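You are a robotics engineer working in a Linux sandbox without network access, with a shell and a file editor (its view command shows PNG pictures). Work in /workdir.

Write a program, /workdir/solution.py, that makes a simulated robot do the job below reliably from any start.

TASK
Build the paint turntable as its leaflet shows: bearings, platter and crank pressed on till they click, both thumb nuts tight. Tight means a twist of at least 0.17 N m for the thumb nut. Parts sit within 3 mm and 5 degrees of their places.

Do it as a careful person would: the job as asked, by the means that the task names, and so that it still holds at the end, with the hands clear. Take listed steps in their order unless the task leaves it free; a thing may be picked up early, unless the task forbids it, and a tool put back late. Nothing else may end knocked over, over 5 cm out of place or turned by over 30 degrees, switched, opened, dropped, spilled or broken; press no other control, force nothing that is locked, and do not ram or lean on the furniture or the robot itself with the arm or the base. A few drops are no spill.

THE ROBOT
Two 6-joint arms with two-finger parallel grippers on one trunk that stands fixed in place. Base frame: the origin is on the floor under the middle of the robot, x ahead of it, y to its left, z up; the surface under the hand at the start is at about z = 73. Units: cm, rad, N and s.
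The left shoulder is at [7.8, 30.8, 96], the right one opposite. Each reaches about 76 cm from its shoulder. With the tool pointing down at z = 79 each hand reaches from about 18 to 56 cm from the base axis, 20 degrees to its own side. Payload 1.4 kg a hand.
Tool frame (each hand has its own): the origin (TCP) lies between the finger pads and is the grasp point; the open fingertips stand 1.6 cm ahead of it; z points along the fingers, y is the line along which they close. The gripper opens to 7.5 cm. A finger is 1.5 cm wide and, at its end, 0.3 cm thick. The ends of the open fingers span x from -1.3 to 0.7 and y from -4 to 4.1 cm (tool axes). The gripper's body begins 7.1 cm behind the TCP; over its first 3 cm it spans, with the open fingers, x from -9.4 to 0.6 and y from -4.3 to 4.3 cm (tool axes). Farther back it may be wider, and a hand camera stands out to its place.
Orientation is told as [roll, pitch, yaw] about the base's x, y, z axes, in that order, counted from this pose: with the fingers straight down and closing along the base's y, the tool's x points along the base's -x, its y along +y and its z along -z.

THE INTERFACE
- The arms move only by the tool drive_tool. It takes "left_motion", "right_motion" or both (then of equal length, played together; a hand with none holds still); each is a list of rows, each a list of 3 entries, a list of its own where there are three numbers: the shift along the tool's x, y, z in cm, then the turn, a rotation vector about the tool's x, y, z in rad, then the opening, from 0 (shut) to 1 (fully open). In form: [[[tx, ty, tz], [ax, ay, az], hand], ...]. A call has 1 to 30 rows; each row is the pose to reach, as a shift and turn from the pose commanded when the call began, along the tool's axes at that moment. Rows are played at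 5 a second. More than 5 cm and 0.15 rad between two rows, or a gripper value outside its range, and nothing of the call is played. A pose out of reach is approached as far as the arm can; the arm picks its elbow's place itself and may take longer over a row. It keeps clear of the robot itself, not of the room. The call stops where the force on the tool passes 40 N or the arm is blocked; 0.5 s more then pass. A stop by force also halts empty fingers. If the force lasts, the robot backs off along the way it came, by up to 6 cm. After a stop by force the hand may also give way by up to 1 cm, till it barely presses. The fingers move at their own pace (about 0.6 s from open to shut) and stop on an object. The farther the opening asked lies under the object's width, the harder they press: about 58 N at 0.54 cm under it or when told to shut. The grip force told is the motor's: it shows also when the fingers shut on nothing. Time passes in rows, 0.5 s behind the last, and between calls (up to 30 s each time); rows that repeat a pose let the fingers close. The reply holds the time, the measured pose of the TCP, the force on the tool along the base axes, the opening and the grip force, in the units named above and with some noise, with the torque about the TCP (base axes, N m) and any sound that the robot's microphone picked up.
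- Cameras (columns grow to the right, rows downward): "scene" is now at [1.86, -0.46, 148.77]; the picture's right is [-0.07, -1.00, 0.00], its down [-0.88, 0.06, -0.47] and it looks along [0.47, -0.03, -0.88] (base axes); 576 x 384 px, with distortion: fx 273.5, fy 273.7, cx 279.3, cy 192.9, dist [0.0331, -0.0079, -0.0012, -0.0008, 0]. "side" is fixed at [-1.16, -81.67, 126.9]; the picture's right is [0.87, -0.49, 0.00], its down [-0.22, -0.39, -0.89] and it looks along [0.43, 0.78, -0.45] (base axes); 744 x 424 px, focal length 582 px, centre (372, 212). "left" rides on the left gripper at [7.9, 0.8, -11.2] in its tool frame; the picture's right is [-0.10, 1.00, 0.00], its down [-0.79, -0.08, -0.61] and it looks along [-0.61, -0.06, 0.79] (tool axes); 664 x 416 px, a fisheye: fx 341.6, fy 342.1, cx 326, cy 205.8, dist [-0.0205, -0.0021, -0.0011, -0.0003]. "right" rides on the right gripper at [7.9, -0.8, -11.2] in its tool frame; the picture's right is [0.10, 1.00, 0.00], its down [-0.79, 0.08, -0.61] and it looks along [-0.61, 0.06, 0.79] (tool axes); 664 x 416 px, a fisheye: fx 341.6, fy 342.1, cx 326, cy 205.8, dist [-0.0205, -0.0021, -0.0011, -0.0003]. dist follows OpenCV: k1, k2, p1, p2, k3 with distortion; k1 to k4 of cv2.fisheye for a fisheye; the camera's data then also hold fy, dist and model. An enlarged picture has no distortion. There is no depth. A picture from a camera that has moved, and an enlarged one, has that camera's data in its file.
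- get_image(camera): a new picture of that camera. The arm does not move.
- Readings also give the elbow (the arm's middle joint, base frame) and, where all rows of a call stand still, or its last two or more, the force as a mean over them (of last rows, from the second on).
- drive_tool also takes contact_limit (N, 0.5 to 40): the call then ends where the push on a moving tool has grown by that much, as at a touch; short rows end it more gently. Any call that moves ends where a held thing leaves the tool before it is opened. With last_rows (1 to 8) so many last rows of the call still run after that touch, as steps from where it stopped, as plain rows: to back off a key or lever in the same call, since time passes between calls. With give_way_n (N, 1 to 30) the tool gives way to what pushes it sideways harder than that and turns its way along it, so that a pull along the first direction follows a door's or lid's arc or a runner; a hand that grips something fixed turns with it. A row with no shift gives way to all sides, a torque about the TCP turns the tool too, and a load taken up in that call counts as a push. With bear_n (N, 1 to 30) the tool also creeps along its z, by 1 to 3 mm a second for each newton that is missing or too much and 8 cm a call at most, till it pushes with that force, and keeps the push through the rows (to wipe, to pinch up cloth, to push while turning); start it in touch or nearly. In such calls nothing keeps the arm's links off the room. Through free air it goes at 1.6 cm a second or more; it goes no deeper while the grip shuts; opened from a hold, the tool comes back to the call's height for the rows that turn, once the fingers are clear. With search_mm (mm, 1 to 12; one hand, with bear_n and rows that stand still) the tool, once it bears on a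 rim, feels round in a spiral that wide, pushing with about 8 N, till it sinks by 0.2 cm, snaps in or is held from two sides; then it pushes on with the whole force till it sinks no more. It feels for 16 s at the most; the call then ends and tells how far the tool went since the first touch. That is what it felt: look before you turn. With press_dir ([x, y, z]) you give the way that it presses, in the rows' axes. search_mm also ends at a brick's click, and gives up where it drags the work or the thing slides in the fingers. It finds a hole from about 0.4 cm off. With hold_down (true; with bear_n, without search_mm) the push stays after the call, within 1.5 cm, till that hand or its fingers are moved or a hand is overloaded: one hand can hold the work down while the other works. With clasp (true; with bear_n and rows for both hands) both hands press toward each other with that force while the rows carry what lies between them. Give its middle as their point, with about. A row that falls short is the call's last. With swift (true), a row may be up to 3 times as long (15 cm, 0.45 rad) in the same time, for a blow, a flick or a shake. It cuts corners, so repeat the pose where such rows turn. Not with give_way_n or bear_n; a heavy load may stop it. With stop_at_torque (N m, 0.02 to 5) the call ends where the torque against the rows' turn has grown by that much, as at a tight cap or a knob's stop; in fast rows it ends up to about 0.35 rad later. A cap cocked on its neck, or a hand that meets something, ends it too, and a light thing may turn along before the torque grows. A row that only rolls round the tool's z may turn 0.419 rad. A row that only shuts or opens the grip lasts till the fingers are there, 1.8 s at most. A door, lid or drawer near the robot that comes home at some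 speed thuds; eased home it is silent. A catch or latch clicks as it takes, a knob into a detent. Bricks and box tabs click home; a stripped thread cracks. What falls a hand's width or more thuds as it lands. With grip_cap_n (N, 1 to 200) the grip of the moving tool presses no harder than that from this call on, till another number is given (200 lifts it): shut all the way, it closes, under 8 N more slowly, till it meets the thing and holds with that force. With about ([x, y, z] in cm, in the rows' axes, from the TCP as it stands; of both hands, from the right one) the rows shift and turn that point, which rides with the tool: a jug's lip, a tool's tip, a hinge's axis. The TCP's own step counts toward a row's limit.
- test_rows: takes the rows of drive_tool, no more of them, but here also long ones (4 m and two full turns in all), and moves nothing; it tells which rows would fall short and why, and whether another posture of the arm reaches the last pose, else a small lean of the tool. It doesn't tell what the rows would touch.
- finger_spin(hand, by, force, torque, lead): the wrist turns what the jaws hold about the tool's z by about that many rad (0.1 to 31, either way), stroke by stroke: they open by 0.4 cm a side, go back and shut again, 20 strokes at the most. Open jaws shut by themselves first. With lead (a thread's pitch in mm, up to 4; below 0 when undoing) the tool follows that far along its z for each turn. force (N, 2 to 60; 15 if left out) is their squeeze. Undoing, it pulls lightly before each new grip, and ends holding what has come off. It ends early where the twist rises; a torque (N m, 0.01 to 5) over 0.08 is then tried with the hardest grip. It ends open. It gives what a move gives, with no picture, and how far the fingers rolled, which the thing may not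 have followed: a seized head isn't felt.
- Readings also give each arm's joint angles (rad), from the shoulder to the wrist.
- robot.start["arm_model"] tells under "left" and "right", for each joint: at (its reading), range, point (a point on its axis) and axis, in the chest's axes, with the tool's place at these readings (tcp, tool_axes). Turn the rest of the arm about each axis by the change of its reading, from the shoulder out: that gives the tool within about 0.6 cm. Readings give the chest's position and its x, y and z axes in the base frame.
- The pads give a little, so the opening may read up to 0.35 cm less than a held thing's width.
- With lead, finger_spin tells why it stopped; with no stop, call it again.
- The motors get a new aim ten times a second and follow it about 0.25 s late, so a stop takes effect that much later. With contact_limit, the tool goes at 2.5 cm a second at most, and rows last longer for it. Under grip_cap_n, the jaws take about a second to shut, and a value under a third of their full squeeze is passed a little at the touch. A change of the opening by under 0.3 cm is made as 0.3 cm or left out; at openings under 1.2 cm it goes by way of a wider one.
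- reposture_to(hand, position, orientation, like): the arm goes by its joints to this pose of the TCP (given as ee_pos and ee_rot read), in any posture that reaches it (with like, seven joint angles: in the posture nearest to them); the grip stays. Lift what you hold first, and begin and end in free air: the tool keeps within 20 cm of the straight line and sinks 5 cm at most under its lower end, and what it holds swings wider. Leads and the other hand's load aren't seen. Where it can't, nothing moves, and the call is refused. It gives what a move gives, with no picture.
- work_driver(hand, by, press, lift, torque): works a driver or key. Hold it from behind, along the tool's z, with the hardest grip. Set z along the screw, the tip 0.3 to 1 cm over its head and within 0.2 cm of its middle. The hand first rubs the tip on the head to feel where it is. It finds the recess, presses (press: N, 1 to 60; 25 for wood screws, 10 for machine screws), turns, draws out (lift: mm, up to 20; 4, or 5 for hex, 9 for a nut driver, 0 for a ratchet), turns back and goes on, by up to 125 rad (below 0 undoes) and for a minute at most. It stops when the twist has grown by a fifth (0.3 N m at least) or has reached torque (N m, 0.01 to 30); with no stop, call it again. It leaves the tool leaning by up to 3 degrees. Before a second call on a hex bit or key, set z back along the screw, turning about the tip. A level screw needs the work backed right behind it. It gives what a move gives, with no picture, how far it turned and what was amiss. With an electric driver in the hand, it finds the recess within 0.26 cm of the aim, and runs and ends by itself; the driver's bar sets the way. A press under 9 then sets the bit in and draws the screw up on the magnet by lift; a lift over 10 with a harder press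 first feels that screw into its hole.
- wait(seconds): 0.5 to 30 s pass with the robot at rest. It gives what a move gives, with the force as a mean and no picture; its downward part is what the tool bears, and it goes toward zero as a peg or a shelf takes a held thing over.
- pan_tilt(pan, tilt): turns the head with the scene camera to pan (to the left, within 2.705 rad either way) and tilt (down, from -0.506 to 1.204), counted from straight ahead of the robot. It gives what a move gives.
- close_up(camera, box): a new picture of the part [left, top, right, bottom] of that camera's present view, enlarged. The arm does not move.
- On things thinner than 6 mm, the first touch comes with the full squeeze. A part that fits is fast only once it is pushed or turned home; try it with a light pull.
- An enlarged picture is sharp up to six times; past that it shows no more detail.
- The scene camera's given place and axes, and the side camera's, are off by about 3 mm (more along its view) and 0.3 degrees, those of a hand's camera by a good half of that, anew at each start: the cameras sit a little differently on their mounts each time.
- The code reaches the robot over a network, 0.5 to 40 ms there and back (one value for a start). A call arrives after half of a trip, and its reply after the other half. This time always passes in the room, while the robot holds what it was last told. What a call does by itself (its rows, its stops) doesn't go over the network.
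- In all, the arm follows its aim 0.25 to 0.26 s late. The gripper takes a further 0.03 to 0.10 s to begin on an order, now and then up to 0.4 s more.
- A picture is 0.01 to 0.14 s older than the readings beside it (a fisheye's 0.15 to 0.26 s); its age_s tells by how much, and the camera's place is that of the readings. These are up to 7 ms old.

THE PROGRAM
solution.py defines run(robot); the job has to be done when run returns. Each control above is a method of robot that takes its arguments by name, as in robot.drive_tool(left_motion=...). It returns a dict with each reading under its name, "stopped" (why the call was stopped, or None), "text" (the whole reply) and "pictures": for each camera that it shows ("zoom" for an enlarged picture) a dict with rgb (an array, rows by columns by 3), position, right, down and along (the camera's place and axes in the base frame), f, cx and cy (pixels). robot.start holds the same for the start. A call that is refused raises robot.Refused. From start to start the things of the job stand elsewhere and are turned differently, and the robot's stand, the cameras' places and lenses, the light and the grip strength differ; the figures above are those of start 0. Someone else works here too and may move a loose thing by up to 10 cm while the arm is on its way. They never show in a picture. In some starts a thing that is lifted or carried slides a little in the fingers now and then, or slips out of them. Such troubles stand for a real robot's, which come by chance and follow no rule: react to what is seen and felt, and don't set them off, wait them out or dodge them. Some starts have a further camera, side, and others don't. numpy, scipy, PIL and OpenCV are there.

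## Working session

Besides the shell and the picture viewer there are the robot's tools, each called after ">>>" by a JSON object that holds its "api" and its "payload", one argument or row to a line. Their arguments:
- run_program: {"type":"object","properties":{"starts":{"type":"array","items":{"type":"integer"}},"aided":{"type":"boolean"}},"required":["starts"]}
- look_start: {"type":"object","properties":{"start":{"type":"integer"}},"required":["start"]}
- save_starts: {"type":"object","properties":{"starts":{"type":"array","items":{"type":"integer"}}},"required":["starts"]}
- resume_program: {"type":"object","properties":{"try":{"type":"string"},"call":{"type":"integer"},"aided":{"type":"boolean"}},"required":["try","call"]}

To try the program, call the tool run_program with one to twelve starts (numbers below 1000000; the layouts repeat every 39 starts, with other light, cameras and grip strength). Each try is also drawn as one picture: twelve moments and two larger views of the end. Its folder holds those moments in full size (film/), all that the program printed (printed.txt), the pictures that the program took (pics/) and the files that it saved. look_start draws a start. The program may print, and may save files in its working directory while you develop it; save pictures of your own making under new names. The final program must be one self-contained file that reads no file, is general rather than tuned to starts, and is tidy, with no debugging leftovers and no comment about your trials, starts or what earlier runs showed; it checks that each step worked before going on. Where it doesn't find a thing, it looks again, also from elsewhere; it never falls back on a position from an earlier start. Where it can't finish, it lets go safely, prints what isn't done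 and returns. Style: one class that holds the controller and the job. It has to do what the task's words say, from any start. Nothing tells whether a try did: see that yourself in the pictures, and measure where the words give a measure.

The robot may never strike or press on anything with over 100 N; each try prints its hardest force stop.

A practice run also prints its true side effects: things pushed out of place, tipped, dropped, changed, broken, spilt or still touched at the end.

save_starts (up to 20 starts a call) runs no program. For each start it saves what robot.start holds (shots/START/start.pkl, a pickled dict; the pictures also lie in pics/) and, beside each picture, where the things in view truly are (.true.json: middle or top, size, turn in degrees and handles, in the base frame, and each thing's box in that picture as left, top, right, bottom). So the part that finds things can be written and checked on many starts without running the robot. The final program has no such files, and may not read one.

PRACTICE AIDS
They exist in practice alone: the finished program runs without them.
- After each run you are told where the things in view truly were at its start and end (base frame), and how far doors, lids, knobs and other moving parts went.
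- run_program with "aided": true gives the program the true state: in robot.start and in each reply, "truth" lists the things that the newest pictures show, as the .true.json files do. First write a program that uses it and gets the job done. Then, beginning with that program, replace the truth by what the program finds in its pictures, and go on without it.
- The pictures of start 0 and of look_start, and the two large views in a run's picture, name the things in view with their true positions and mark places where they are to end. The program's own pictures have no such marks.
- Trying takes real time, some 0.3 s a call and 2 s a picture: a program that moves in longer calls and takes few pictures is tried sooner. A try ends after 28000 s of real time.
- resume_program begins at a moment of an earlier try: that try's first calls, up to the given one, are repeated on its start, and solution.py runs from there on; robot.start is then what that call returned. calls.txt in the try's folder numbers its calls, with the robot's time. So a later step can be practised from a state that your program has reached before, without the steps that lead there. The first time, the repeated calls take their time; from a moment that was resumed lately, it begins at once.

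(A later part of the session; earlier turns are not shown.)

```bash
cd /workdir; cat src/10_geometry.py src/20_shapes.py src/25_parts.py
```

```text
"""Builds the paint turntable: bearings, gears, sleeves, cover, thumb nuts, platter and crank.

Units are cm, rad, N and s. A pose is a 4 x 4 matrix; a shape is a list of convex pieces, each an array of corners.
"""
from types import SimpleNamespace

import cv2
import numpy as np
from scipy.optimize import least_squares
from scipy.spatial import ConvexHull
from scipy.spatial.transform import Rotation

DEG = np.pi / 180
TABLE = 73.0
UP = np.array([0.0, 0.0, 1.0])
FULL_GRIP = 200
PAD = np.array([0.1, 0, 1.15])  # the middle of the grip, in the tool's frame
JOINTS = [0, 1, 3, 4, 5, 6]
PARK = np.array([-1.35, 0.05, 1.8, 1.15, np.pi / 2, 0])
STIFFNESS = np.array([8000, 8000, 8000, 1000, 1000, 1000.0])
inv = np.linalg.inv
norm = np.linalg.norm


# ---------------------------------------------------------------- poses

def pose(shift=(0, 0, 0), turn=(0, 0, 0)):
    """The pose with this origin and this rotation vector."""
    result = np.eye(4)
    result[:3, :3] = cv2.Rodrigues(np.asarray(turn, float))[0]
    result[:3, 3] = shift
    return result


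def spin(angle):
    return pose(turn=(0, 0, angle))


def lifted(place, height):
    return pose((0, 0, height)) @ place


def twist(place):
    """Origin and rotation vector of a pose, as six numbers."""
    return np.r_[place[:3, 3], Rotation.from_matrix(place[:3, :3]).as_rotvec()]


def apply(place, points):
    return np.asarray(points, float) @ place[:3, :3].T + place[:3, 3]


def carried(places, points):
    """The same points in each of an array of poses."""
    places = places.astype(np.float32)
    return points.astype(np.float32) @ places[:, :3, :3].transpose(0, 2, 1) + places[:, None, :3, 3]


def heading(place):
    return np.arctan2(place[1, 0], place[0, 0])


def lean(place):
    """The angle between a pose's z axis and the vertical."""
    return np.arccos(np.clip(place[2, 2], -1, 1))


def wrap(angle, period=2 * np.pi):
    return (angle + period / 2) % period - period / 2


def level(place):
    """A pose set upright where it is."""
    return pose(place[:3, 3]) @ spin(heading(place))


def swung(place):
    """A pose with the same origin and z axis, but not turned about that axis."""
    axis = np.cross(UP, place[:3, 2]) + [1e-12, 0, 0]
    return pose(place[:3, 3], axis / norm(axis) * lean(place))


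def between(first, last, count):
    """Poses along the straight line and the shortest turn from one pose to another."""
    shift, turn = last[:3, 3] - first[:3, 3], twist(inv(first) @ last)[3:]
    return np.array([pose(share * shift) @ first @ pose(turn=share * turn) for share in np.linspace(0, 1, count)])


def tool_pose(point, yaw, tilt):
    """Fingers down, then tipped forward by tilt about their closing line, then turned by yaw."""
    return pose(point) @ spin(yaw) @ pose(turn=(0, np.pi - tilt, 0))


# ---------------------------------------------------------------- the arms' kinematics

def forward(arm, angles):
    """Tool poses and Jacobians for one set of joint angles or an array of them."""
    angles = np.asarray(angles, float)
    link = np.broadcast_to(pose(arm.origin), angles.shape[:-1] + (4, 4))
    axes, points = [], []
    for joint in range(6):
        axes.append(link[..., :3, :3] @ arm.axes[joint])
        points.append(link[..., :3, :3] @ arm.points[joint] + link[..., :3, 3])
        angle = (angles[..., joint] - arm.zero[joint])[..., None, None]
        screw = arm.screws[joint]
        link = link @ (np.eye(4) + np.sin(angle) * screw + (1 - np.cos(angle)) * (screw @ screw))
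    tool = link @ arm.tool
    axes, points = np.stack(axes, -1), np.stack(points, -1)
    return tool, np.concatenate([np.cross(axes, tool[..., :3, 3:] - points, axis=-2), axes], -2)


def solve_joints(arm, tools, guess=None, offset=0):
    """Joint readings for an array of tool poses, and how far each set stays inside the joints' ranges.

    offset is what the true angles exceed the readings by.
    """
    tools = np.asarray(tools).reshape(-1, 4, 4)
    if guess is None:
        wrist = tools[:, :3, 3] - 24 * tools[:, :3, 2] - arm.points[0]
        bearing = np.arctan2(wrist[:, 1], wrist[:, 0])
        yaw = np.arctan2(-tools[:, 0, 1], tools[:, 1, 1])
        angles = np.tile([0, 0.7, 1.7, 0.6, np.pi / 2, 0], (len(tools), 1))
        angles[:, 0] = bearing * arm.axes[0, 2]
        angles[:, 5] = wrap(yaw - bearing) * -arm.axes[0, 2]
    else:
        angles = np.broadcast_to(guess, (len(tools), 6)).copy()
    for _ in range(25):
        now, jacobian = forward(arm, angles + offset)
        turn = Rotation.from_matrix(tools[:, :3, :3] @ now[:, :3, :3].transpose(0, 2, 1)).as_rotvec()
        error = np.c_[tools[:, :3, 3] - now[:, :3, 3], turn]
        if np.abs(error).max() < 1e-5:
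            break
        step = np.linalg.solve(jacobian, error[..., None])[..., 0]
        angles += step / np.maximum(1, np.abs(step).max(1, keepdims=True) / 0.35)
        angles[:, 2] = np.maximum(angles[:, 2], 0.3)
    room = np.minimum(angles - arm.limits[:, 0], arm.limits[:, 1] - angles).min(1)
    return angles, np.where(np.abs(error).max(1) < 1e-3, room, -1)


def nearest_joints(arm, tool, guess):
    """The readings within the joints' ranges that come nearest to a pose; its tilt gives way before the pads' place."""
    def misses(angles):
        return twist(inv(tool @ pose(PAD)) @ forward(arm, angles + arm.offset)[0] @ pose(PAD)) * [1, 1, 1, 2, 2, 2]

    low, high = arm.limits.T
    return least_squares(misses, np.clip(guess, low + 1e-4, high - 1e-4), bounds=(low, high)).x


def make_arm(name, start):
    """The kinematic model and the controller's state of one arm."""
    model, chest = start['arm_model'][name], np.array(start['chest position'])
    axes = np.array(model['axis'])[JOINTS]
    axes /= norm(axes, axis=1, keepdims=True)
    points = np.array(model['point'])[JOINTS] + chest
    screws = np.zeros((6, 4, 4))
    screws[:, :3, :3] = np.cross(np.eye(3), axes[:, None])
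    screws[:, :3, 3] = np.cross(points, axes)
    tool = pose(np.array(model['tcp']) + chest, Rotation.from_matrix(np.array(model['tool_axes']).T).as_rotvec())
    limits = np.array(model['range'])[JOINTS] + [0.01, -0.01]
    stops = limits.copy()
    limits[2, 0], stops[2, 0] = 0.42, 0.33  # the elbow is never stretched quite straight
    zero = np.array(model['at'])[JOINTS]
    return SimpleNamespace(
        name=name, axes=axes, points=points, screws=screws, tool=tool, limits=limits, stops=stops, zero=zero,
        read=zero.copy(), aim=zero.copy(),  # the joints' last readings and last command
        origin=np.zeros(3), offset=np.zeros(6), mount=None,  # the calibration of the arm and of its camera
        sag=np.zeros(6), friction=np.array([0.42, 1.35, 0.9, 0.7, 0.7, 0.6]) * DEG,  # how far the joints trail
        breakaway=np.array([0.8, 2.0, 1.4, 1.15, 1.15, 0.9]) * DEG,  # the least pulse that moves them
        opening=7.5, width=7.5, squeeze=FULL_GRIP,  # the fingers' command, reading and force cap
        held=None, grip=None, span=None, clarity=1.0,  # the held part, its pose in the tool, width and last score
        berth=0.0)  # extra room to leave to the robot's own platform


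def joint_offsets(arm, seen, prior):
    """The offsets that make (readings, pose in the tool's frame) of a level thing agree, and that thing's pose."""
    def placed(values):
        return pose(values[6:9]) @ prior @ spin(values[9])

    def misses(values):
        views = [twist(inv(placed(values)) @ forward(arm, read + values[:6])[0] @ local) for read, local in seen]
        return np.r_[(np.array(views) / [0.2, 0.2, 0.2, 0.012, 0.007, 0.007]).ravel(),
                     values / ([2.5 * DEG] * 6 + [0.4, 0.4, 0.25, 0.008])]

    values = least_squares(misses, np.r_[arm.offset, 0, 0, 0, 0], loss='soft_l1', f_scale=2).x
    return values[:6], placed(values)


# ---------------------------------------------------------------- shapes

def ring(radius, z, x=0.0, corners=40):
    angles = np.arange(corners) * 2 * np.pi / corners
    return np.c_[x + radius * np.cos(angles), radius * np.sin(angles), np.full(corners, float(z))]


def turned(*profile, x=0.0, corners=40):
    """A convex solid of revolution from (radius, height) pairs."""
    return np.vstack([ring(radius, z, x, corners) for radius, z in profile])


def block(xs, ys, zs):
    return np.array([[x, y, z] for x in xs for y in ys for z in zs], float)


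def skin(pieces, spacing):
    """Points spread over the faces of convex pieces."""
    points = []
    for piece in pieces:
        for triangle in piece[ConvexHull(piece).simplices]:
            count = int(norm(triangle - np.roll(triangle, 1, 0), axis=1).max() / spacing) + 1
            shares = np.array([[i, j, count - i - j] for i in range(count + 1) for j in range(count + 1 - i)])
            points.append(shares @ triangle / count)
    points = np.vstack(pieces + points)
    return points[np.unique(np.round(points / spacing), axis=0, return_index=True)[1]]


def patch(pieces, tone, behind=(), within=(), facing=0):
    """An area of one colour: its pieces, the tone that is higher inside than outside, pieces that may hide it,
    openings through which alone it is seen, and 1 or -1 if it is seen only from above or only from below."""
    return SimpleNamespace(pieces=pieces, tone=tone, behind=list(behind), within=list(within), facing=facing)


BLUE, GREEN, YELLOW = np.array([-1, 0, 1.0]), np.array([-0.5, 1, -0.5]), np.array([0.5, 0.5, -1])
RED, DARK, PALE, ANY = np.array([1, -1.0, 0]), np.full(3, -0.25), np.array([-0.9, 0.1, 1.1]), np.zeros(3)

FINGER = [np.array([[x, y, z] for x, ys, z in corners for y in ys]) for corners in (
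    [(0.62, (0, 0.28), 1.6), (-0.52, (0, 0.28), 1.6), (0.63, (0, 0.77), -1.13), (-2.96, (0.07, 0.55), -1.13)],
    [(0.63, (0, 0.77), -1.13), (-2.96, (0.07, 0.55), -1.13), (0.64, (0.19, 2.42), -5.1), (-5, (0.14, 2.2), -5.1)])]
FINGER_WEB = [np.array([[x, y, z] for x, ys, z in corners for y in ys]) for corners in (
    [(-0.58, (0, 0.28), 1.6), (-2.7, (0.1, 0.5), -0.3), (-5, (0.2, 1.0), -2.3), (-5, (0.2, 2.2), -5.1)],
    [(-5, (0.2, 1.0), -2.3), (-9.9, (0.2, 2.0), -4.1), (-9.9, (0.2, 2.4), -7), (0.6, (0.2, 2.4), -7),
     (0.6, (0.2, 2.4), -5.1)])]
PALM = [block((-10, 0.7), (-4.3, 4.3), (-8.6, -5.9)), turned((3.1, -8.6), (4.2, -28), x=-4.4, corners=12)]
CAMERA = [block((7.3, 10.3), (-2.2, 2.2), (-13.8, -10.8)), block((-1, 8), (-1.3, 1.3), (-12.9, -12))]
PLATFORM_EDGE = np.array([15.2, 89.3])
FINGER_SKIN = np.vstack([skin(FINGER[:1], 0.5), skin(FINGER[1:] + FINGER_WEB, 1.2)])
BODY_SKIN = skin(PALM + CAMERA, 2.0)


def fingers(width):
    return [(piece + [0, width / 2, 0]) * [1, side, 1] for piece in FINGER for side in (1, -1)]


def hand_points(width):
    finger = FINGER_SKIN + [0, width / 2, 0]
    return np.vstack([finger, finger * [1, -1, 1], BODY_SKIN])


# ---------------------------------------------------------------- the kit; each part's origin is the middle of its foot

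def gear_pieces(teeth, hexagon):
    pitch = teeth / 10
    tooth = np.array([[pitch + x, side * y, z] for side in (1, -1) for x, y, zs in (
        (-0.28, 0.12, (1.135, 2.02)), (-0.02, 0.133, (1.135, 2.02)), (0.18, 0.043, (1.135, 2.02)),
        (0.095, 0.015, (0.985, 2.17)), (-0.28, 0.025, (0.985, 2.17))) for z in zs])
    pieces = [turned((0.39, 0), (0.49, 0.1), (0.49, 1)), turned((pitch - 0.24, 0.985), (pitch - 0.24, 2.17))]
    if hexagon:
        pieces += [turned((0.59, 2.17), (0.59, 3.35)), turned((0.58, 3.35), (0.58, 4.41), (0.36, 4.68), corners=6)]
    else:
        pieces += [turned((0.59, 2.17), (0.59, 3.15), (0.42, 3.37))]
    return pieces + [apply(spin(2 * np.pi * k / teeth), tooth) for k in range(teeth)]


def kind(name, pieces, patches, spot, colour, least, period=0.0, bulk=None, fill=0.7):
    """A sort of part.

    spot is the length, width and height of the area that shows it up, colour its ranges of yellow, red and dark
    against the table, least the lowest score of a fit that counts as a find, period the turn after which it
    looks the same (0 if it is round), and fill the least share of its outline that has its colour.
    """
    corners = np.vstack(pieces)
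    return SimpleNamespace(name=name, pieces=pieces, patches=patches, spot=spot, colour=np.array(colour), least=least,
                           period=period, bulk=bulk or pieces, fill=fill, corners=corners, height=corners[:, 2].max(),
                           middle=(corners.min(0) + corners.max(0)) / 2)


def gear_kind(name, teeth, hexagon, tone, colour):
    pieces = gear_pieces(teeth, hexagon)
    bulk = [turned((teeth / 10 + 0.2, 1), (teeth / 10 + 0.2, 2.17)), turned((0.6, 0), (0.6, 4.68 if hexagon else 3.37))]
    return kind(name, pieces, [patch(pieces, tone)], (teeth / 5, teeth / 5, 1.6), colour, 0.36, 2 * np.pi / teeth, bulk)


POCKETS, STUDS = (-4.265, 0.39, 3.83), (-9.48, 9.48)
GREY, BRASS = [(-0.5, -0.15), (-0.2, 0), (-0.6, 0.15)], [(0.2, 3), (-0.1, 0.32), (-0.5, 1.2)]
PLATE = [block((-11.25, 11.25), (-3, 3), (-1.6, 0))]
POSTS = [turned((0.285, 0), (0.285, 3.82), (0.185, 3.92), x=x, corners=16) for x in STUDS]
BASE = kind('base', PLATE + POSTS,
            [patch([PLATE[0][1::2]], PALE, POSTS), patch([ring(1.42, 0, x) for x in POCKETS], ANY, POSTS),
             patch(POSTS, ANY)],
            (22.5, 6, 1.6), GREY, 0.25, 2 * np.pi)
RACE = [turned((1.23, 0), (1.3, 0.07), (1.3, 0.73), (1.23, 0.8))]
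BEARING = kind('bearing', RACE,
               [patch([ring(1.112, 0.8)], RED, facing=1), patch([ring(0.727, 0.8)], -RED, facing=1), patch(RACE, ANY)],
               (2.3, 2.3, 0.8), [(-0.3, 0.6), (0.2, 2), (-0.3, 1)], 0.3)
GEARS = [gear_kind('blue gear', 26, True, BLUE, [(-3, -0.6), (-2, -0.2), (-0.2, 2)]),
         gear_kind('yellow gear', 20, False, YELLOW, [(0.35, 3), (-0.15, 0.2), (-0.5, 1.2)]),
         gear_kind('green gear', 14, True, GREEN, [(-0.45, 1.2), (-3, -0.4), (0, 2)])]
TUBE = [turned((0.76, 0), (0.8, 0.04), (0.8, 1.96), (0.76, 2))]
SLEEVE = kind('sleeve', TUBE, [patch(TUBE, DARK), patch([ring(0.45, 2)], DARK, facing=1)], (1.8, 1.8, 1.2),
              [(-0.7, 0.9), (-0.3, 0.16), (0.45, 3)], 0.5)
PANE = [block((-10.65, 10.65), (-1.59, 1.59), (0, 0.8))]
BORES = [[ring(0.645, z, x) for x in POCKETS] + [ring(0.34, z, x) for x in STUDS] for z in (0.19, 0.66)]
COVER = kind('cover', PANE,
             [patch(PANE, BLUE), patch(BORES[0], -BLUE, within=BORES[1]), patch(BORES[1], -BLUE, within=BORES[0])],
             (21.3, 3.4, 1.8), [(-0.6, -0.13), (-0.4, -0.1), (-0.4, 0.4)], 0.28, 2 * np.pi)
KNOB = [turned((1.12, 0.34), (1.2, 0.42), (1.2, 1.32), (1.12, 1.4)), turned((0.74, 0), (0.74, 0.34))]
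NUT = kind('thumb nut', KNOB,
           [patch(KNOB, YELLOW), patch([ring(0.41, 1.4)], ANY, facing=1), patch([ring(1.16, 1.37)], ANY, facing=1),
            patch([ring(0.41, 0)], ANY, facing=-1), patch([ring(0.72, 0)], ANY, facing=-1)],
           (2.5, 2.5, 0.9), BRASS, 0.44, fill=0.35)
DISC = [turned((2.73, 1.2), (2.8, 1.27), (2.8, 2.04), (2.74, 2.1)), turned((1.21, 0), (1.24, 0.03), (1.24, 1.2))]
PLATTER = kind('platter', DISC, [patch(DISC, ANY), patch([ring(2.74, 2.1)], PALE - DARK, facing=1),
                                 patch([ring(2.445, 2.1)], DARK, facing=1), patch([ring(2.35, 2.1)], -DARK, facing=1)],
               (5.6, 5.6, 1.8), GREY, 0.24)
LEVER = [turned((0.94, 0), (1, 0.06), (1, 1.54), (0.94, 1.6)),
         np.vstack([block((0.5, 3.46), (-0.58, 0.58), (0, 0.8)), block((0.5, 3.46), (-0.64, 0.64), (0.06, 0.74))])]
HANDLE = [turned((0.63, 0.8), (0.63, 2.82), (0.45, 3), x=2.8)]
CRANK = kind('crank', LEVER + HANDLE, [patch(LEVER, RED, HANDLE), patch(HANDLE, DARK, LEVER)],
             (4, 4, 1), [(-0.2, 1.3), (0.5, 3), (0, 2)], 0.52, 2 * np.pi)
# The crank can be gripped along these of its axes, at these middles and with these widths.
CRANK_SPANS = [(0, (1.23, 0, 0.8), 4.46), (1, (0, 0, 0.8), 2), (2, (0, 0, 0.8), 1.6),
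               (2, (2.8, 0, 1.5), 3), (0, (2.8, 0, 2.3), 1.26)]
CLICKING, KEYED = (BEARING, PLATTER, CRANK), (PLATTER, CRANK)
KIT = [BASE, COVER, *GEARS, PLATTER, CRANK, BEARING, BEARING, BEARING, SLEEVE, SLEEVE, NUT, NUT]

# How each part is gripped: the lowest height for the fingertips, the width between the pads, the places along the
# part's x, the headings of the hand (all for a round grip), and the lean from which the part still settles on its foot.
for kinds, floor, width, places, headings, settles in (
        ([BEARING], 0.22, 2.6, [0], None, 45), (GEARS, 2.5, 1.18, [0], None, 45), ([SLEEVE], 0.7, 1.6, [0], None, 22),
        ([COVER], 0.05, 3.2, [0, -2, 2, -4, 4], [0, np.pi], 30), ([NUT], 0.45, 2.4, [0], None, 28),
        ([PLATTER], 1.1, 5.6, [0], None, 25), ([CRANK], 0.35, 4.46, [1.23], [np.pi / 2, -np.pi / 2], 27)):
    for each in kinds:
        each.hold = SimpleNamespace(floor=floor, width=width, places=places, headings=headings, settles=settles * DEG)

# The leaflet: each part with its place along the base, and the heights of its foot when seated and at first touch.
LEAFLET = ([(BEARING, x, -0.5, -0.07) for x in POCKETS] + [(gear, x, -0.5, 0.22) for gear, x in zip(GEARS, POCKETS)]
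           + [(SLEEVE, x, 0, 3.8) for x in STUDS] + [(COVER, 0, 2, 3.95)] + [(NUT, x, 2.8, 3.9) for x in STUDS]
           + [(PLATTER, POCKETS[0], 2.95, 4.1), (CRANK, POCKETS[2], 2.95, 4.1)])
HEXAGON_END = [turned((0.55, 3.3), (0.55, 4.41), (0.33, 4.68), corners=16)]
SHAFT_ENDS = [patch(HEXAGON_END, BLUE), patch([ring(0.59, 3.2)], YELLOW), patch(HEXAGON_END, GREEN)]
COVER_REST = [block((-8, 8), (-2.8, 2.8), (-1.2, 0.3))]
```

```bash
cd /workdir; cat src/30_vision.py src/35_survey.py
```

```text
# ---------------------------------------------------------------- fitting a shape to a picture

def make_view(picture, camera):
    """An enlarged (undistorted) picture with the pose of its camera."""
    return SimpleNamespace(image=cv2.GaussianBlur(picture['rgb'].astype(np.float32), (0, 0), 0.7), camera=camera,
                           f=float(picture['f']), centre=np.array([picture['cx'], picture['cy']], float))


def camera_of(picture):
    axes = np.array([picture['right'], picture['down'], picture['along']]).T
    return pose(picture['position'], Rotation.from_matrix(axes).as_rotvec())


def shrunk(view, factor):
    if factor > 0.8:
        return view
    image = cv2.resize(view.image, None, fx=factor, fy=factor, interpolation=cv2.INTER_AREA)
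    return SimpleNamespace(image=image, camera=view.camera, f=view.f * factor,
                           centre=(view.centre + 0.5) * factor - 0.5)


def window(view, points, margin):
    """The part of a view that shows these points and so many cm around them."""
    points = apply(inv(view.camera), points)
    flat, size = pixels(view, points), np.array(view.image.shape[1::-1])
    pad = margin * view.f / max(np.median(points[:, 2]), 5) + 16
    low = np.clip(flat.min(0) - pad, 0, size - 32).astype(int)
    high = np.clip(flat.max(0) + pad, low + 32, size).astype(int)
    return SimpleNamespace(image=view.image[low[1]:high[1], low[0]:high[0]], camera=view.camera, f=view.f,
                           centre=view.centre - low)


def pixels(view, points):
    """Where points given in the camera's frame appear."""
    return view.centre + view.f * points[..., :2] / np.maximum(points[..., 2:], 0.5)


def ray_to_level(view, pixel, height):
    """The point at this height that appears at this pixel."""
    ray = view.camera[:3, :3] @ np.r_[(pixel - view.centre) / view.f, 1]
    return view.camera[:3, 3] + ray * (height - view.camera[2, 3]) / ray[2]


def tone_of(colours, tone):
    """A weighted sum of the colours' logarithms; its steps do not depend on colour cast or exposure."""
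    return np.log(colours + 12) @ np.asarray(tone, np.float32)


def sample(image, places):
    places = places.astype(np.float32)
    return cv2.remap(image, places[..., 0], places[..., 1], cv2.INTER_LINEAR, borderMode=cv2.BORDER_REPLICATE)


def paint(view, place, pieces, mask=None):
    """Draws pieces into a mask. Returns it with the corners of each piece's outline, in the camera's frame."""
    if mask is None:
        mask = np.zeros(view.image.shape[:2], np.uint8)
    to_camera, loops = inv(view.camera) @ place, []
    for piece in pieces:
        corners = apply(to_camera, piece)
        flat = pixels(view, corners).astype(np.float32)
        order = cv2.convexHull(flat, returnPoints=False)[:, 0]
        cv2.fillConvexPoly(mask, np.round(flat[order] * 16).astype(np.int32), 1, cv2.LINE_8, 4)
        loops.append(corners[order])
    return mask, loops


def outline(view, place, patches, hidden=None):
    """Points on the visible borders of a thing's patches: camera-frame points, outward normals and tones."""
    height, width = view.image.shape[:2]
    found, eye = [np.zeros((0, 8))], apply(inv(place), view.camera[:3, 3])
    for patch in patches:
        if patch.facing * (eye - patch.pieces[0][0])[2] < 0.2 * abs(patch.facing) * norm(eye):
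            continue
        mask, loops = paint(view, place, patch.pieces)
        begin, end = np.vstack(loops), np.vstack([np.roll(loop, -1, 0) for loop in loops])
        length = np.r_[0, np.cumsum(norm(end - begin, axis=1))]
        step = max(2.5 * np.median(begin[:, 2]) / view.f, length[-1] / (150 + 40 * len(loops)))
        along = np.arange(step / 2, length[-1], step)
        side = np.searchsorted(length, along) - 1
        share = (along - length[side]) / (length[side + 1] - length[side])
        points = begin[side] + share[:, None] * (end - begin)[side]
        flat = pixels(view, points)
        tangent = pixels(view, points + 1e-3 * (end - begin)[side]) - flat
        normal = tangent[:, ::-1] * [1, -1] / (norm(tangent, axis=1, keepdims=True) + 1e-12)
        keep = (flat > 3).all(1) & (flat < [width - 4, height - 4]).all(1) & (points[:, 2] > 2)
        points, flat, normal = points[keep], flat[keep], normal[keep]
        cover = paint(view, place, patch.behind, None if hidden is None else hidden.copy())[0]
        outer, inner = (np.round(flat + shift * normal).astype(int)[:, ::-1].T for shift in (2, -2))
        keep = (mask[tuple(outer)] | cover[tuple(outer)] | cover[tuple(inner)]) == 0
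        if patch.within:
            keep &= paint(view, place, patch.within)[0][tuple(inner)] > 0
        found.append(np.c_[points, normal, np.tile(patch.tone, (len(points), 1))][keep])
    found = np.vstack(found)
    return found[:, :3], found[:, 3:5], found[:, 5:]


def find_edges(view, flat, normal, tones, reach):
    """For each border point, the offset along its normal of the best edge and that edge's strength (0 to 1)."""
    offsets = np.arange(-reach - 2, reach + 2.01, 0.5)
    colours = sample(view.image, flat[:, None] + offsets[:, None] * normal[:, None])
    tone = np.einsum('ijk,ik->ij', np.log(colours + 12), tones)
    slope = norm(colours[:, 2:-4] - colours[:, 4:-2], axis=2) + norm(colours[:, 1:-5] - colours[:, 5:-1], axis=2)
    drop = np.maximum(tone[:, :-6] - tone[:, 6:], 0)
    drop = np.where(tones.any(1)[:, None], drop, slope / 250)
    strength = drop / (drop + 0.12) * slope / (slope + 12)
    offsets = offsets[3:-3]
    peak = (slope[:, 1:-1] >= slope[:, :-2]) & (slope[:, 1:-1] > slope[:, 2:])
    best = np.argmax(peak * (strength * np.exp(-0.5 * (offsets / reach) ** 2))[:, 1:-1], 1) + 1
    rows = np.arange(len(flat))
    before, top, after = (slope[rows, best + k] for k in (-1, 0, 1))
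    fine = np.clip(0.5 * (before - after) / np.minimum(before - 2 * top + after, -1e-6), -1, 1)
    return offsets[best] + 0.5 * fine, strength[rows, best] * peak[rows, best - 1]


def refine(view, place, patches, prior, spread, hidden=None, reaches=(5, 3, 2, 2)):
    """Moves a pose until the outline lies on the picture's edges, weighed against a prior pose.

    spread holds the prior's standard deviations along and about its own axes.
    Returns the pose, the share of the outline that edges bear out, and the number of border points seen.
    """
    score, count = 0.0, 0
    for reach in reaches:
        points, normal, tones = outline(view, place, patches, hidden)
        if len(points) < 12:
            return place, 0.0, 0
        offset, strength = find_edges(view, pixels(view, points), normal, tones, reach)
        goal = (pixels(view, points) * normal).sum(1) + offset
        local = apply(inv(place) @ view.camera, points)
        for _ in range(4):
            to_camera = inv(view.camera) @ place
            points = apply(to_camera, local)
            miss = goal - (pixels(view, points) * normal).sum(1)
            pull = np.c_[normal, -(normal * points[:, :2]).sum(1) / points[:, 2]] * (view.f / points[:, 2:])
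            pull = pull @ to_camera[:3, :3]
            jacobian = np.c_[pull, np.cross(local, pull)]
            weight = strength / (1 + (miss / (0.3 * reach)) ** 2) / (0.4 * reach ** 2)
            stiffness = 1 / np.asarray(spread) ** 2
            step = np.linalg.solve(jacobian.T @ (jacobian * weight[:, None]) + np.diag(stiffness),
                                   jacobian.T @ (weight * miss) - stiffness * twist(inv(prior) @ place))
            place = place @ pose(step[:3], step[3:])
        score, count = float(np.mean(strength * np.exp(-0.5 * (miss / 0.9) ** 2))), len(points)
    return place, score, count


def slide(view, place, patches, reach, hidden=None):
    """The shift across the line of sight, up to reach, that puts the outline best on the picture's edges."""
    points, normal, tones = outline(view, place, patches, hidden)
    if len(points) < 12:
        return place, 0.0
    depth = np.median(points[:, 2])
    span = int(reach * view.f / depth) + 1
    flat = np.round(pixels(view, points)).astype(int)
    low, high = flat.min(0), flat.max(0) + 1
    pad = span + 3
    around = cv2.copyMakeBorder(view.image, pad, pad, pad, pad, cv2.BORDER_REPLICATE)
    around = cv2.GaussianBlur(around[low[1]:high[1] + 2 * pad, low[0]:high[0] + 2 * pad], (0, 0), 0.9)
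    total = np.zeros((2 * span + 1, 2 * span + 1), np.float32)
    for tone in np.unique(tones[tones.any(1)], axis=0):
        shade = tone_of(around, tone)
        field = np.dstack([cv2.Sobel(shade, -1, 1, 0), cv2.Sobel(shade, -1, 0, 1)])[3:-3, 3:-3]
        field /= norm(field, axis=2, keepdims=True) + 0.25
        template = np.zeros((high[1] - low[1], high[0] - low[0], 2), np.float32)
        chosen = (tones == tone).all(1)
        np.add.at(template, tuple((flat[chosen] - low)[:, ::-1].T), -normal[chosen])
        total += cv2.matchTemplate(field, template, cv2.TM_CCORR) / len(points)
    shifts = np.arange(-span, span + 1)
    total *= 1 - 0.15 * (shifts ** 2 + shifts[:, None] ** 2) / span ** 2
    _, score, _, best = cv2.minMaxLoc(total)
    shift = view.camera[:3, :3] @ np.r_[(np.array(best) - span) * depth / view.f, 0]
    return pose(shift) @ place, score


def seen_aside(view, place, shifted):
    """A pose swung about the camera till it appears where the shifted one does."""
    first, second = (each[:3, 3] - view.camera[:3, 3] for each in (place, shifted))
    swing = pose(view.camera[:3, 3], np.cross(first / norm(first), second / norm(second)))
    return swing @ pose(-view.camera[:3, 3]) @ place


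def distinct(found, corners):
    """Fits from the best down, without those that repeat a better one or score under half of the best."""
    found, kept = sorted(found, key=lambda entry: -entry[1]), []
    for entry in found:
        new = all(np.abs(apply(entry[0] - other[0], corners)).max() > 0.05 for other in kept)
        if new and entry[1] >= found[0][1] / 2:
            kept.append(entry)
    return kept


def fit(view, guesses, patches, reach, spread, blockers=()):
    """The best fit of a thing among guesses that may be off by reach. blockers are (pose, pieces) in the way."""
    depth = apply(inv(view.camera), guesses[0][:3, 3])[2]
    corners = np.vstack([piece for patch in patches for piece in patch.pieces])
    view = window(view, np.vstack([apply(guess, corners) for guess in guesses]), reach + 0.3)
    levels = [shrunk(view, depth / view.f / size) for size in (0.07, 0.035, 0.018)]
    masks = []
    for each in levels:
        mask = np.zeros(each.image.shape[:2], np.uint8)
        for place, pieces in blockers:
            paint(each, place, pieces, mask)
        margin = 2 * int(0.08 * each.f / depth + 1) + 1
        masks.append(cv2.dilate(mask, np.ones((margin, margin), np.uint8)))
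    slid = sorted(((*slide(levels[0], guess, patches, reach, masks[0]), guess) for guess in guesses),
                  key=lambda entry: -entry[1])
    starts = [(place, guess, (4, 2.5, 2)) for place, _, guess in slid[:4]]
    if norm(np.ptp(corners, axis=0)) * max(spread[3:]) > 0.9:
        starts += [(start, guess, reaches) for place, guess, _ in starts
                   for start in (place, seen_aside(view, guess, place))
                   for reaches in ((8, 6, 4, 3, 2), (14, 11, 8, 6, 4, 3, 2))]
    starts.append((guesses[0], guesses[0], (4, 2.5, 2)))
    found = [(*refine(levels[0], place, patches, guess, spread, masks[0], reaches), guess)
             for place, guess, reaches in starts]
    for k in (1, 2):
        if levels[k].f > levels[k - 1].f:
            found = [(*refine(levels[k], place, patches, guess, spread, masks[k], (3, 2, 2)), guess)
                     for place, _, _, guess in distinct(found, corners)[:5 - 2 * k]]
    place, score, count, _ = max(found, key=lambda entry: entry[1])
    return SimpleNamespace(place=place, score=score, count=count)


def mosaic(pictures):
    """Joins enlarged pictures from one resting camera into one view."""
    f = float(np.mean([picture['f'] for picture in pictures]))
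    sizes = [np.array(picture['rgb'].shape[1::-1]) for picture in pictures]
    centres = [np.array([picture['cx'], picture['cy']]) for picture in pictures]
    low = np.min([-centre * f / picture['f'] for centre, picture in zip(centres, pictures)], 0)
    high = np.max([(size - centre) * f / picture['f'] for size, centre, picture in zip(sizes, centres, pictures)], 0)
    size = tuple(int(extent) for extent in high - low)
    total = np.zeros(size[::-1] + (4,), np.float32)
    for centre, picture in zip(centres, pictures):
        rows, columns = (np.minimum(np.arange(n), np.arange(n)[::-1]) for n in picture['rgb'].shape[:2])
        weight = np.outer(rows, columns)[..., None].astype(np.float32)
        scale = f / picture['f']
        placing = np.c_[scale * np.eye(2), -low - scale * centre]
        total += cv2.warpAffine(np.dstack([picture['rgb'] * weight, weight]), placing, size)
    joined = {'rgb': total[..., :3] / np.maximum(total[..., 3:], 1e-3), 'f': f, 'cx': -low[0], 'cy': -low[1]}
    return make_view(joined, camera_of(pictures[0]))


# ---------------------------------------------------------------- finding the kit on the table

CELL, GRID_ORIGIN, GRID_SHAPE = 0.25, np.array([5.0, -75.0]), (340, 520)
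WALL = 30.0  # the height given to what stands behind the kit
GRID = np.dstack(np.meshgrid(*map(np.arange, GRID_SHAPE), indexing='ij')) * CELL + GRID_ORIGIN


def disc(radius):
    return cv2.getStructuringElement(cv2.MORPH_ELLIPSE, (2 * round(radius) + 1,) * 2)


def morphed(mask, operation, radius):
    """A grid mask eroded, dilated, opened or closed by a radius in cm."""
    return cv2.morphologyEx(mask.astype(np.uint8), operation, disc(radius / CELL)) > 0


def areas_over(mask, area):
    """The connected areas of a grid mask that are larger than area, with their holes filled."""
    loops = cv2.findContours(mask.astype(np.uint8), cv2.RETR_EXTERNAL, cv2.CHAIN_APPROX_SIMPLE)[0]
    large = [loop for loop in loops if cv2.contourArea(loop) * CELL ** 2 > area]
    return cv2.drawContours(np.zeros(GRID_SHAPE, np.uint8), large, -1, 1, -1) > 0


def from_above(view, image, height):
    """An image as it would appear on the grid if all that it shows lay so high above the table; 0 outside it."""
    points = apply(inv(view.camera), np.dstack([GRID, np.full(GRID_SHAPE, TABLE + height)]))
    return cv2.remap(image, pixels(view, points).astype(np.float32), None, cv2.INTER_LINEAR)


def against_table(view):
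    """How much more yellow, red and dark than the table each pixel is."""
    tones = tone_of(view.image, np.array([YELLOW, RED, DARK]).T)
    above = from_above(view, tones, 0)
    seen = above.any(2)
    nearest = np.argsort(norm((GRID[seen] - [50, -15]) * [1, 0.72], axis=1))[:28000]
    return tones - np.median(above[seen][nearest], axis=0)


def coloured(tones, kind):
    return ((tones > kind.colour[:, 0]) & (tones < kind.colour[:, 1])).all(-1)


def spots(view, tones, kind, allowed, count):
    """The places that stand out most in a part's colour and size, each with the heading of its length."""
    length, width, height = kind.spot
    leading = np.abs(kind.colour.mean(1)).argmax()
    strength = from_above(view, np.sqrt(np.abs(tones[..., leading])) * coloured(tones, kind), height)
    span = np.arange(-int(length / CELL * 0.5 + 6), int(length / CELL * 0.5 + 6) + 1) * CELL
    x, y = np.meshgrid(span, span, indexing='ij')
    headings, responses = np.arange(0, np.pi, 4 * DEG if length > width else np.pi), []
    for angle in headings:
        along, across = x * np.cos(angle) + y * np.sin(angle), y * np.cos(angle) - x * np.sin(angle)
        beyond = np.maximum(np.abs(along) - length / 2, np.abs(across) - width / 2) if length > width \
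            else np.hypot(x, y) - width / 2
        inner, outer = beyond < 0, (beyond > 0.2) & (beyond < 1.2)
        responses.append(cv2.filter2D(strength, -1, inner / inner.sum() - outer / outer.sum()))
    response, found = np.max(responses, 0) * allowed, []
    while len(found) < count and response.max() > 0.06:
        cell = np.unravel_index(response.argmax(), GRID_SHAPE)
        found.append((np.r_[GRID[cell], TABLE + height], headings[np.argmax([each[cell] for each in responses])]))
        response[norm(GRID - GRID[cell], axis=2) < max(0.6 * length, 2)] = 0
    return found


def attitudes(kind, length):
    """Ways in which a part may rest, in groups from likely to unlikely."""
    def around(count, tip, rolls=(0,)):
        return [spin(2 * np.pi * k / count) @ pose(turn=(tip * DEG, 0, 0)) @ spin(roll)
                for k in range(count) for roll in rolls]

    if kind in (BASE, COVER):
        return [[spin(length), spin(length + np.pi)]]
    if kind is CRANK:
        return [around(24, 90, (-0.12, np.pi + 0.12)) + around(24, 0), around(24, 157, (np.pi / 2,))]
    if kind in GEARS:
        rolls, rim = (0, kind.period / 2), kind.corners[:, 0].max() - 0.45
        on_stub, on_top = np.degrees(np.arctan2([1.03, kind.height - 2.2], rim))
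        upright = around(1, 0, np.arange(3) * kind.period / 3)
        return [upright + around(6, on_stub / 2, rolls) + around(12, on_stub, rolls),
                around(16, 90, rolls) + around(16, 180 - on_top, rolls)]
    if kind in (BEARING, SLEEVE):
        return [around(1, 0), around(24, 89) + around(8, 25)]
    return [around(1, 0), around(1, 180), around(24, 90) + around(8, 25) + around(8, 155)]


def cell_of(points):
    """The grid's row and column under each point."""
    cells = np.clip(np.round((points[..., :2] - GRID_ORIGIN) / CELL).astype(int), 0, np.array(GRID_SHAPE) - 1)
    return cells[..., 0], cells[..., 1]


def floor_under(view, point, ground):
    """The level on which a thing stands that would be at this point if it stood on the table."""
    pixel = pixels(view, apply(inv(view.camera), point))
    rises = [rise for rise in np.arange(0.2, 8, 0.2)
             if ground[cell_of(ray_to_level(view, pixel, point[2] + rise))] > rise - 0.1]
    return TABLE + max(rises, default=0)


def resting(view, kind, turn, point, floor):
    """The pose with this turn that stands on the floor and has its middle in line with point."""
    corners = apply(turn, kind.corners - kind.middle)
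    middle = ray_to_level(view, pixels(view, apply(inv(view.camera), point)), floor - corners[:, 2].min())
    return pose(middle) @ turn @ pose(-kind.middle)


def sighting(view, tones, kind, point, length, floor, blockers):
    """The best fit of a part near a point. Its score counts both the outline and the colour inside it."""
    best = None
    for turns in attitudes(kind, length):
        guesses = [resting(view, kind, turn, point, floor) for turn in turns]
        tip = 0.1 if len(turns) > 2 else 0.02
        match = fit(view, guesses, kind.patches, 1.2, [0.8, 0.8, 0.8, tip, tip, 0.1], blockers)
        inside = paint(view, match.place, kind.patches[0].pieces)[0]
        if kind is BEARING:
            inside &= 1 - paint(view, match.place, kind.patches[1].pieces)[0]
        for place, pieces in blockers:
            inside &= 1 - paint(view, place, pieces)[0]
        match.score *= min(1, coloured(tones[inside > 0], kind).sum() / (kind.fill * inside.sum() + 20))
        if best is None or match.score > best.score + 0.05:
            best = match
        if best.score > max(0.42, kind.least + 0.08) or best.score < 0.1 and kind not in GEARS:
            break
    best.place = resting(view, kind, pose(turn=twist(best.place)[3:]), apply(best.place, kind.middle), floor)
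    return best


def table_top(view, tones):
    """Where on the grid a view shows the table, with what stands on it."""
    above = from_above(view, tones, 0)
    pale = morphed(above[..., 0] < -0.15, cv2.MORPH_OPEN, 0.5)
    wood = morphed((np.abs(above) < [0.15, 0.3, 0.7]).all(2) & above.any(2), cv2.MORPH_OPEN, 0.5)
    return morphed(~areas_over(pale, 400), cv2.MORPH_DILATE, 1.5) & morphed(areas_over(wood, 60), cv2.MORPH_DILATE, 4)


def find_kit(view, tones, wanted, known, ground, rest):
    """Fits for as many of the wanted parts as can be seen.

    known holds the (pose, pieces) of things to pass over, ground the heights of what a part may lie on, and rest
    the least height at which the cover lies.
    """
    allowed = table_top(view, tones) & (np.abs(GRID - [46, -5]) < [31, 55]).all(2) & (ground < WALL)
    found, known = [], list(known)
    for kind in wanted:
        hidden = np.zeros(tones.shape[:2], np.uint8)
        for place, pieces in known:
            paint(view, place, pieces, hidden)
        best = None
        for point, length in spots(view, tones * (1 - cv2.dilate(hidden, disc(2))[..., None]), kind, allowed, 6):
            floor = max(floor_under(view, point, ground), TABLE + rest * (kind is COVER))
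            match = sighting(view, tones, kind, point, length, floor, known)
            if match.score > (best.score if best else kind.least):
                best = match
            if best and best.score > kind.least + 0.08:
                break
        if best:
            found.append(SimpleNamespace(kind=kind, place=best.place, seat=None, score=best.score))
            known.append((best.place, kind.pieces))
    return found


def clutter_map(view, tones, known):
    """The height of all else on the table, as far as one view bounds it, and where the table is bare."""
    yellow, red, dark = np.moveaxis(cv2.GaussianBlur(tones, (0, 0), 1.5), 2, 0)
    parts = np.zeros(tones.shape[:2], np.uint8)
    for place, pieces in known:
        paint(view, place, pieces, parts)
    others = cv2.dilate(parts, disc(7)) == 0
    tall = ((yellow < -0.16) | (red > 0.3)) & others
    odd = tall | ((yellow + 2 * red > 0.24) | (dark > 0.7)) & others

    def at(mask, height):
        return from_above(view, mask.astype(np.float32), height) > 0.4

    bare = areas_over(at(~odd, 0), 1000) & at(~odd, 0)
    depth = np.cumsum(bare, 0) * CELL
    standing = depth > 3
    for height in (0, 1.5):
        solid = morphed(morphed(at(odd, height) & (depth > 3), cv2.MORPH_OPEN, 0.25), cv2.MORPH_CLOSE, 0.75)
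        solid |= at(~others, height) & morphed(solid, cv2.MORPH_CLOSE, 3.5)
        standing &= areas_over(solid, 5)
    heights = 1.7 * standing.astype(np.float32)
    for height in range(3, 11):
        standing &= at(tall, height)
        heights[standing] = height + 0.2
    heights[morphed(heights > 7, cv2.MORPH_DILATE, 4.5) & (heights > 0) & (heights < 3)] = 3
    wall = morphed(areas_over(at(tall, 0), 200) & (depth > 20), cv2.MORPH_OPEN, 2)
    heights[np.cumsum(wall, 0) > 0] = WALL
    return heights, bare
```

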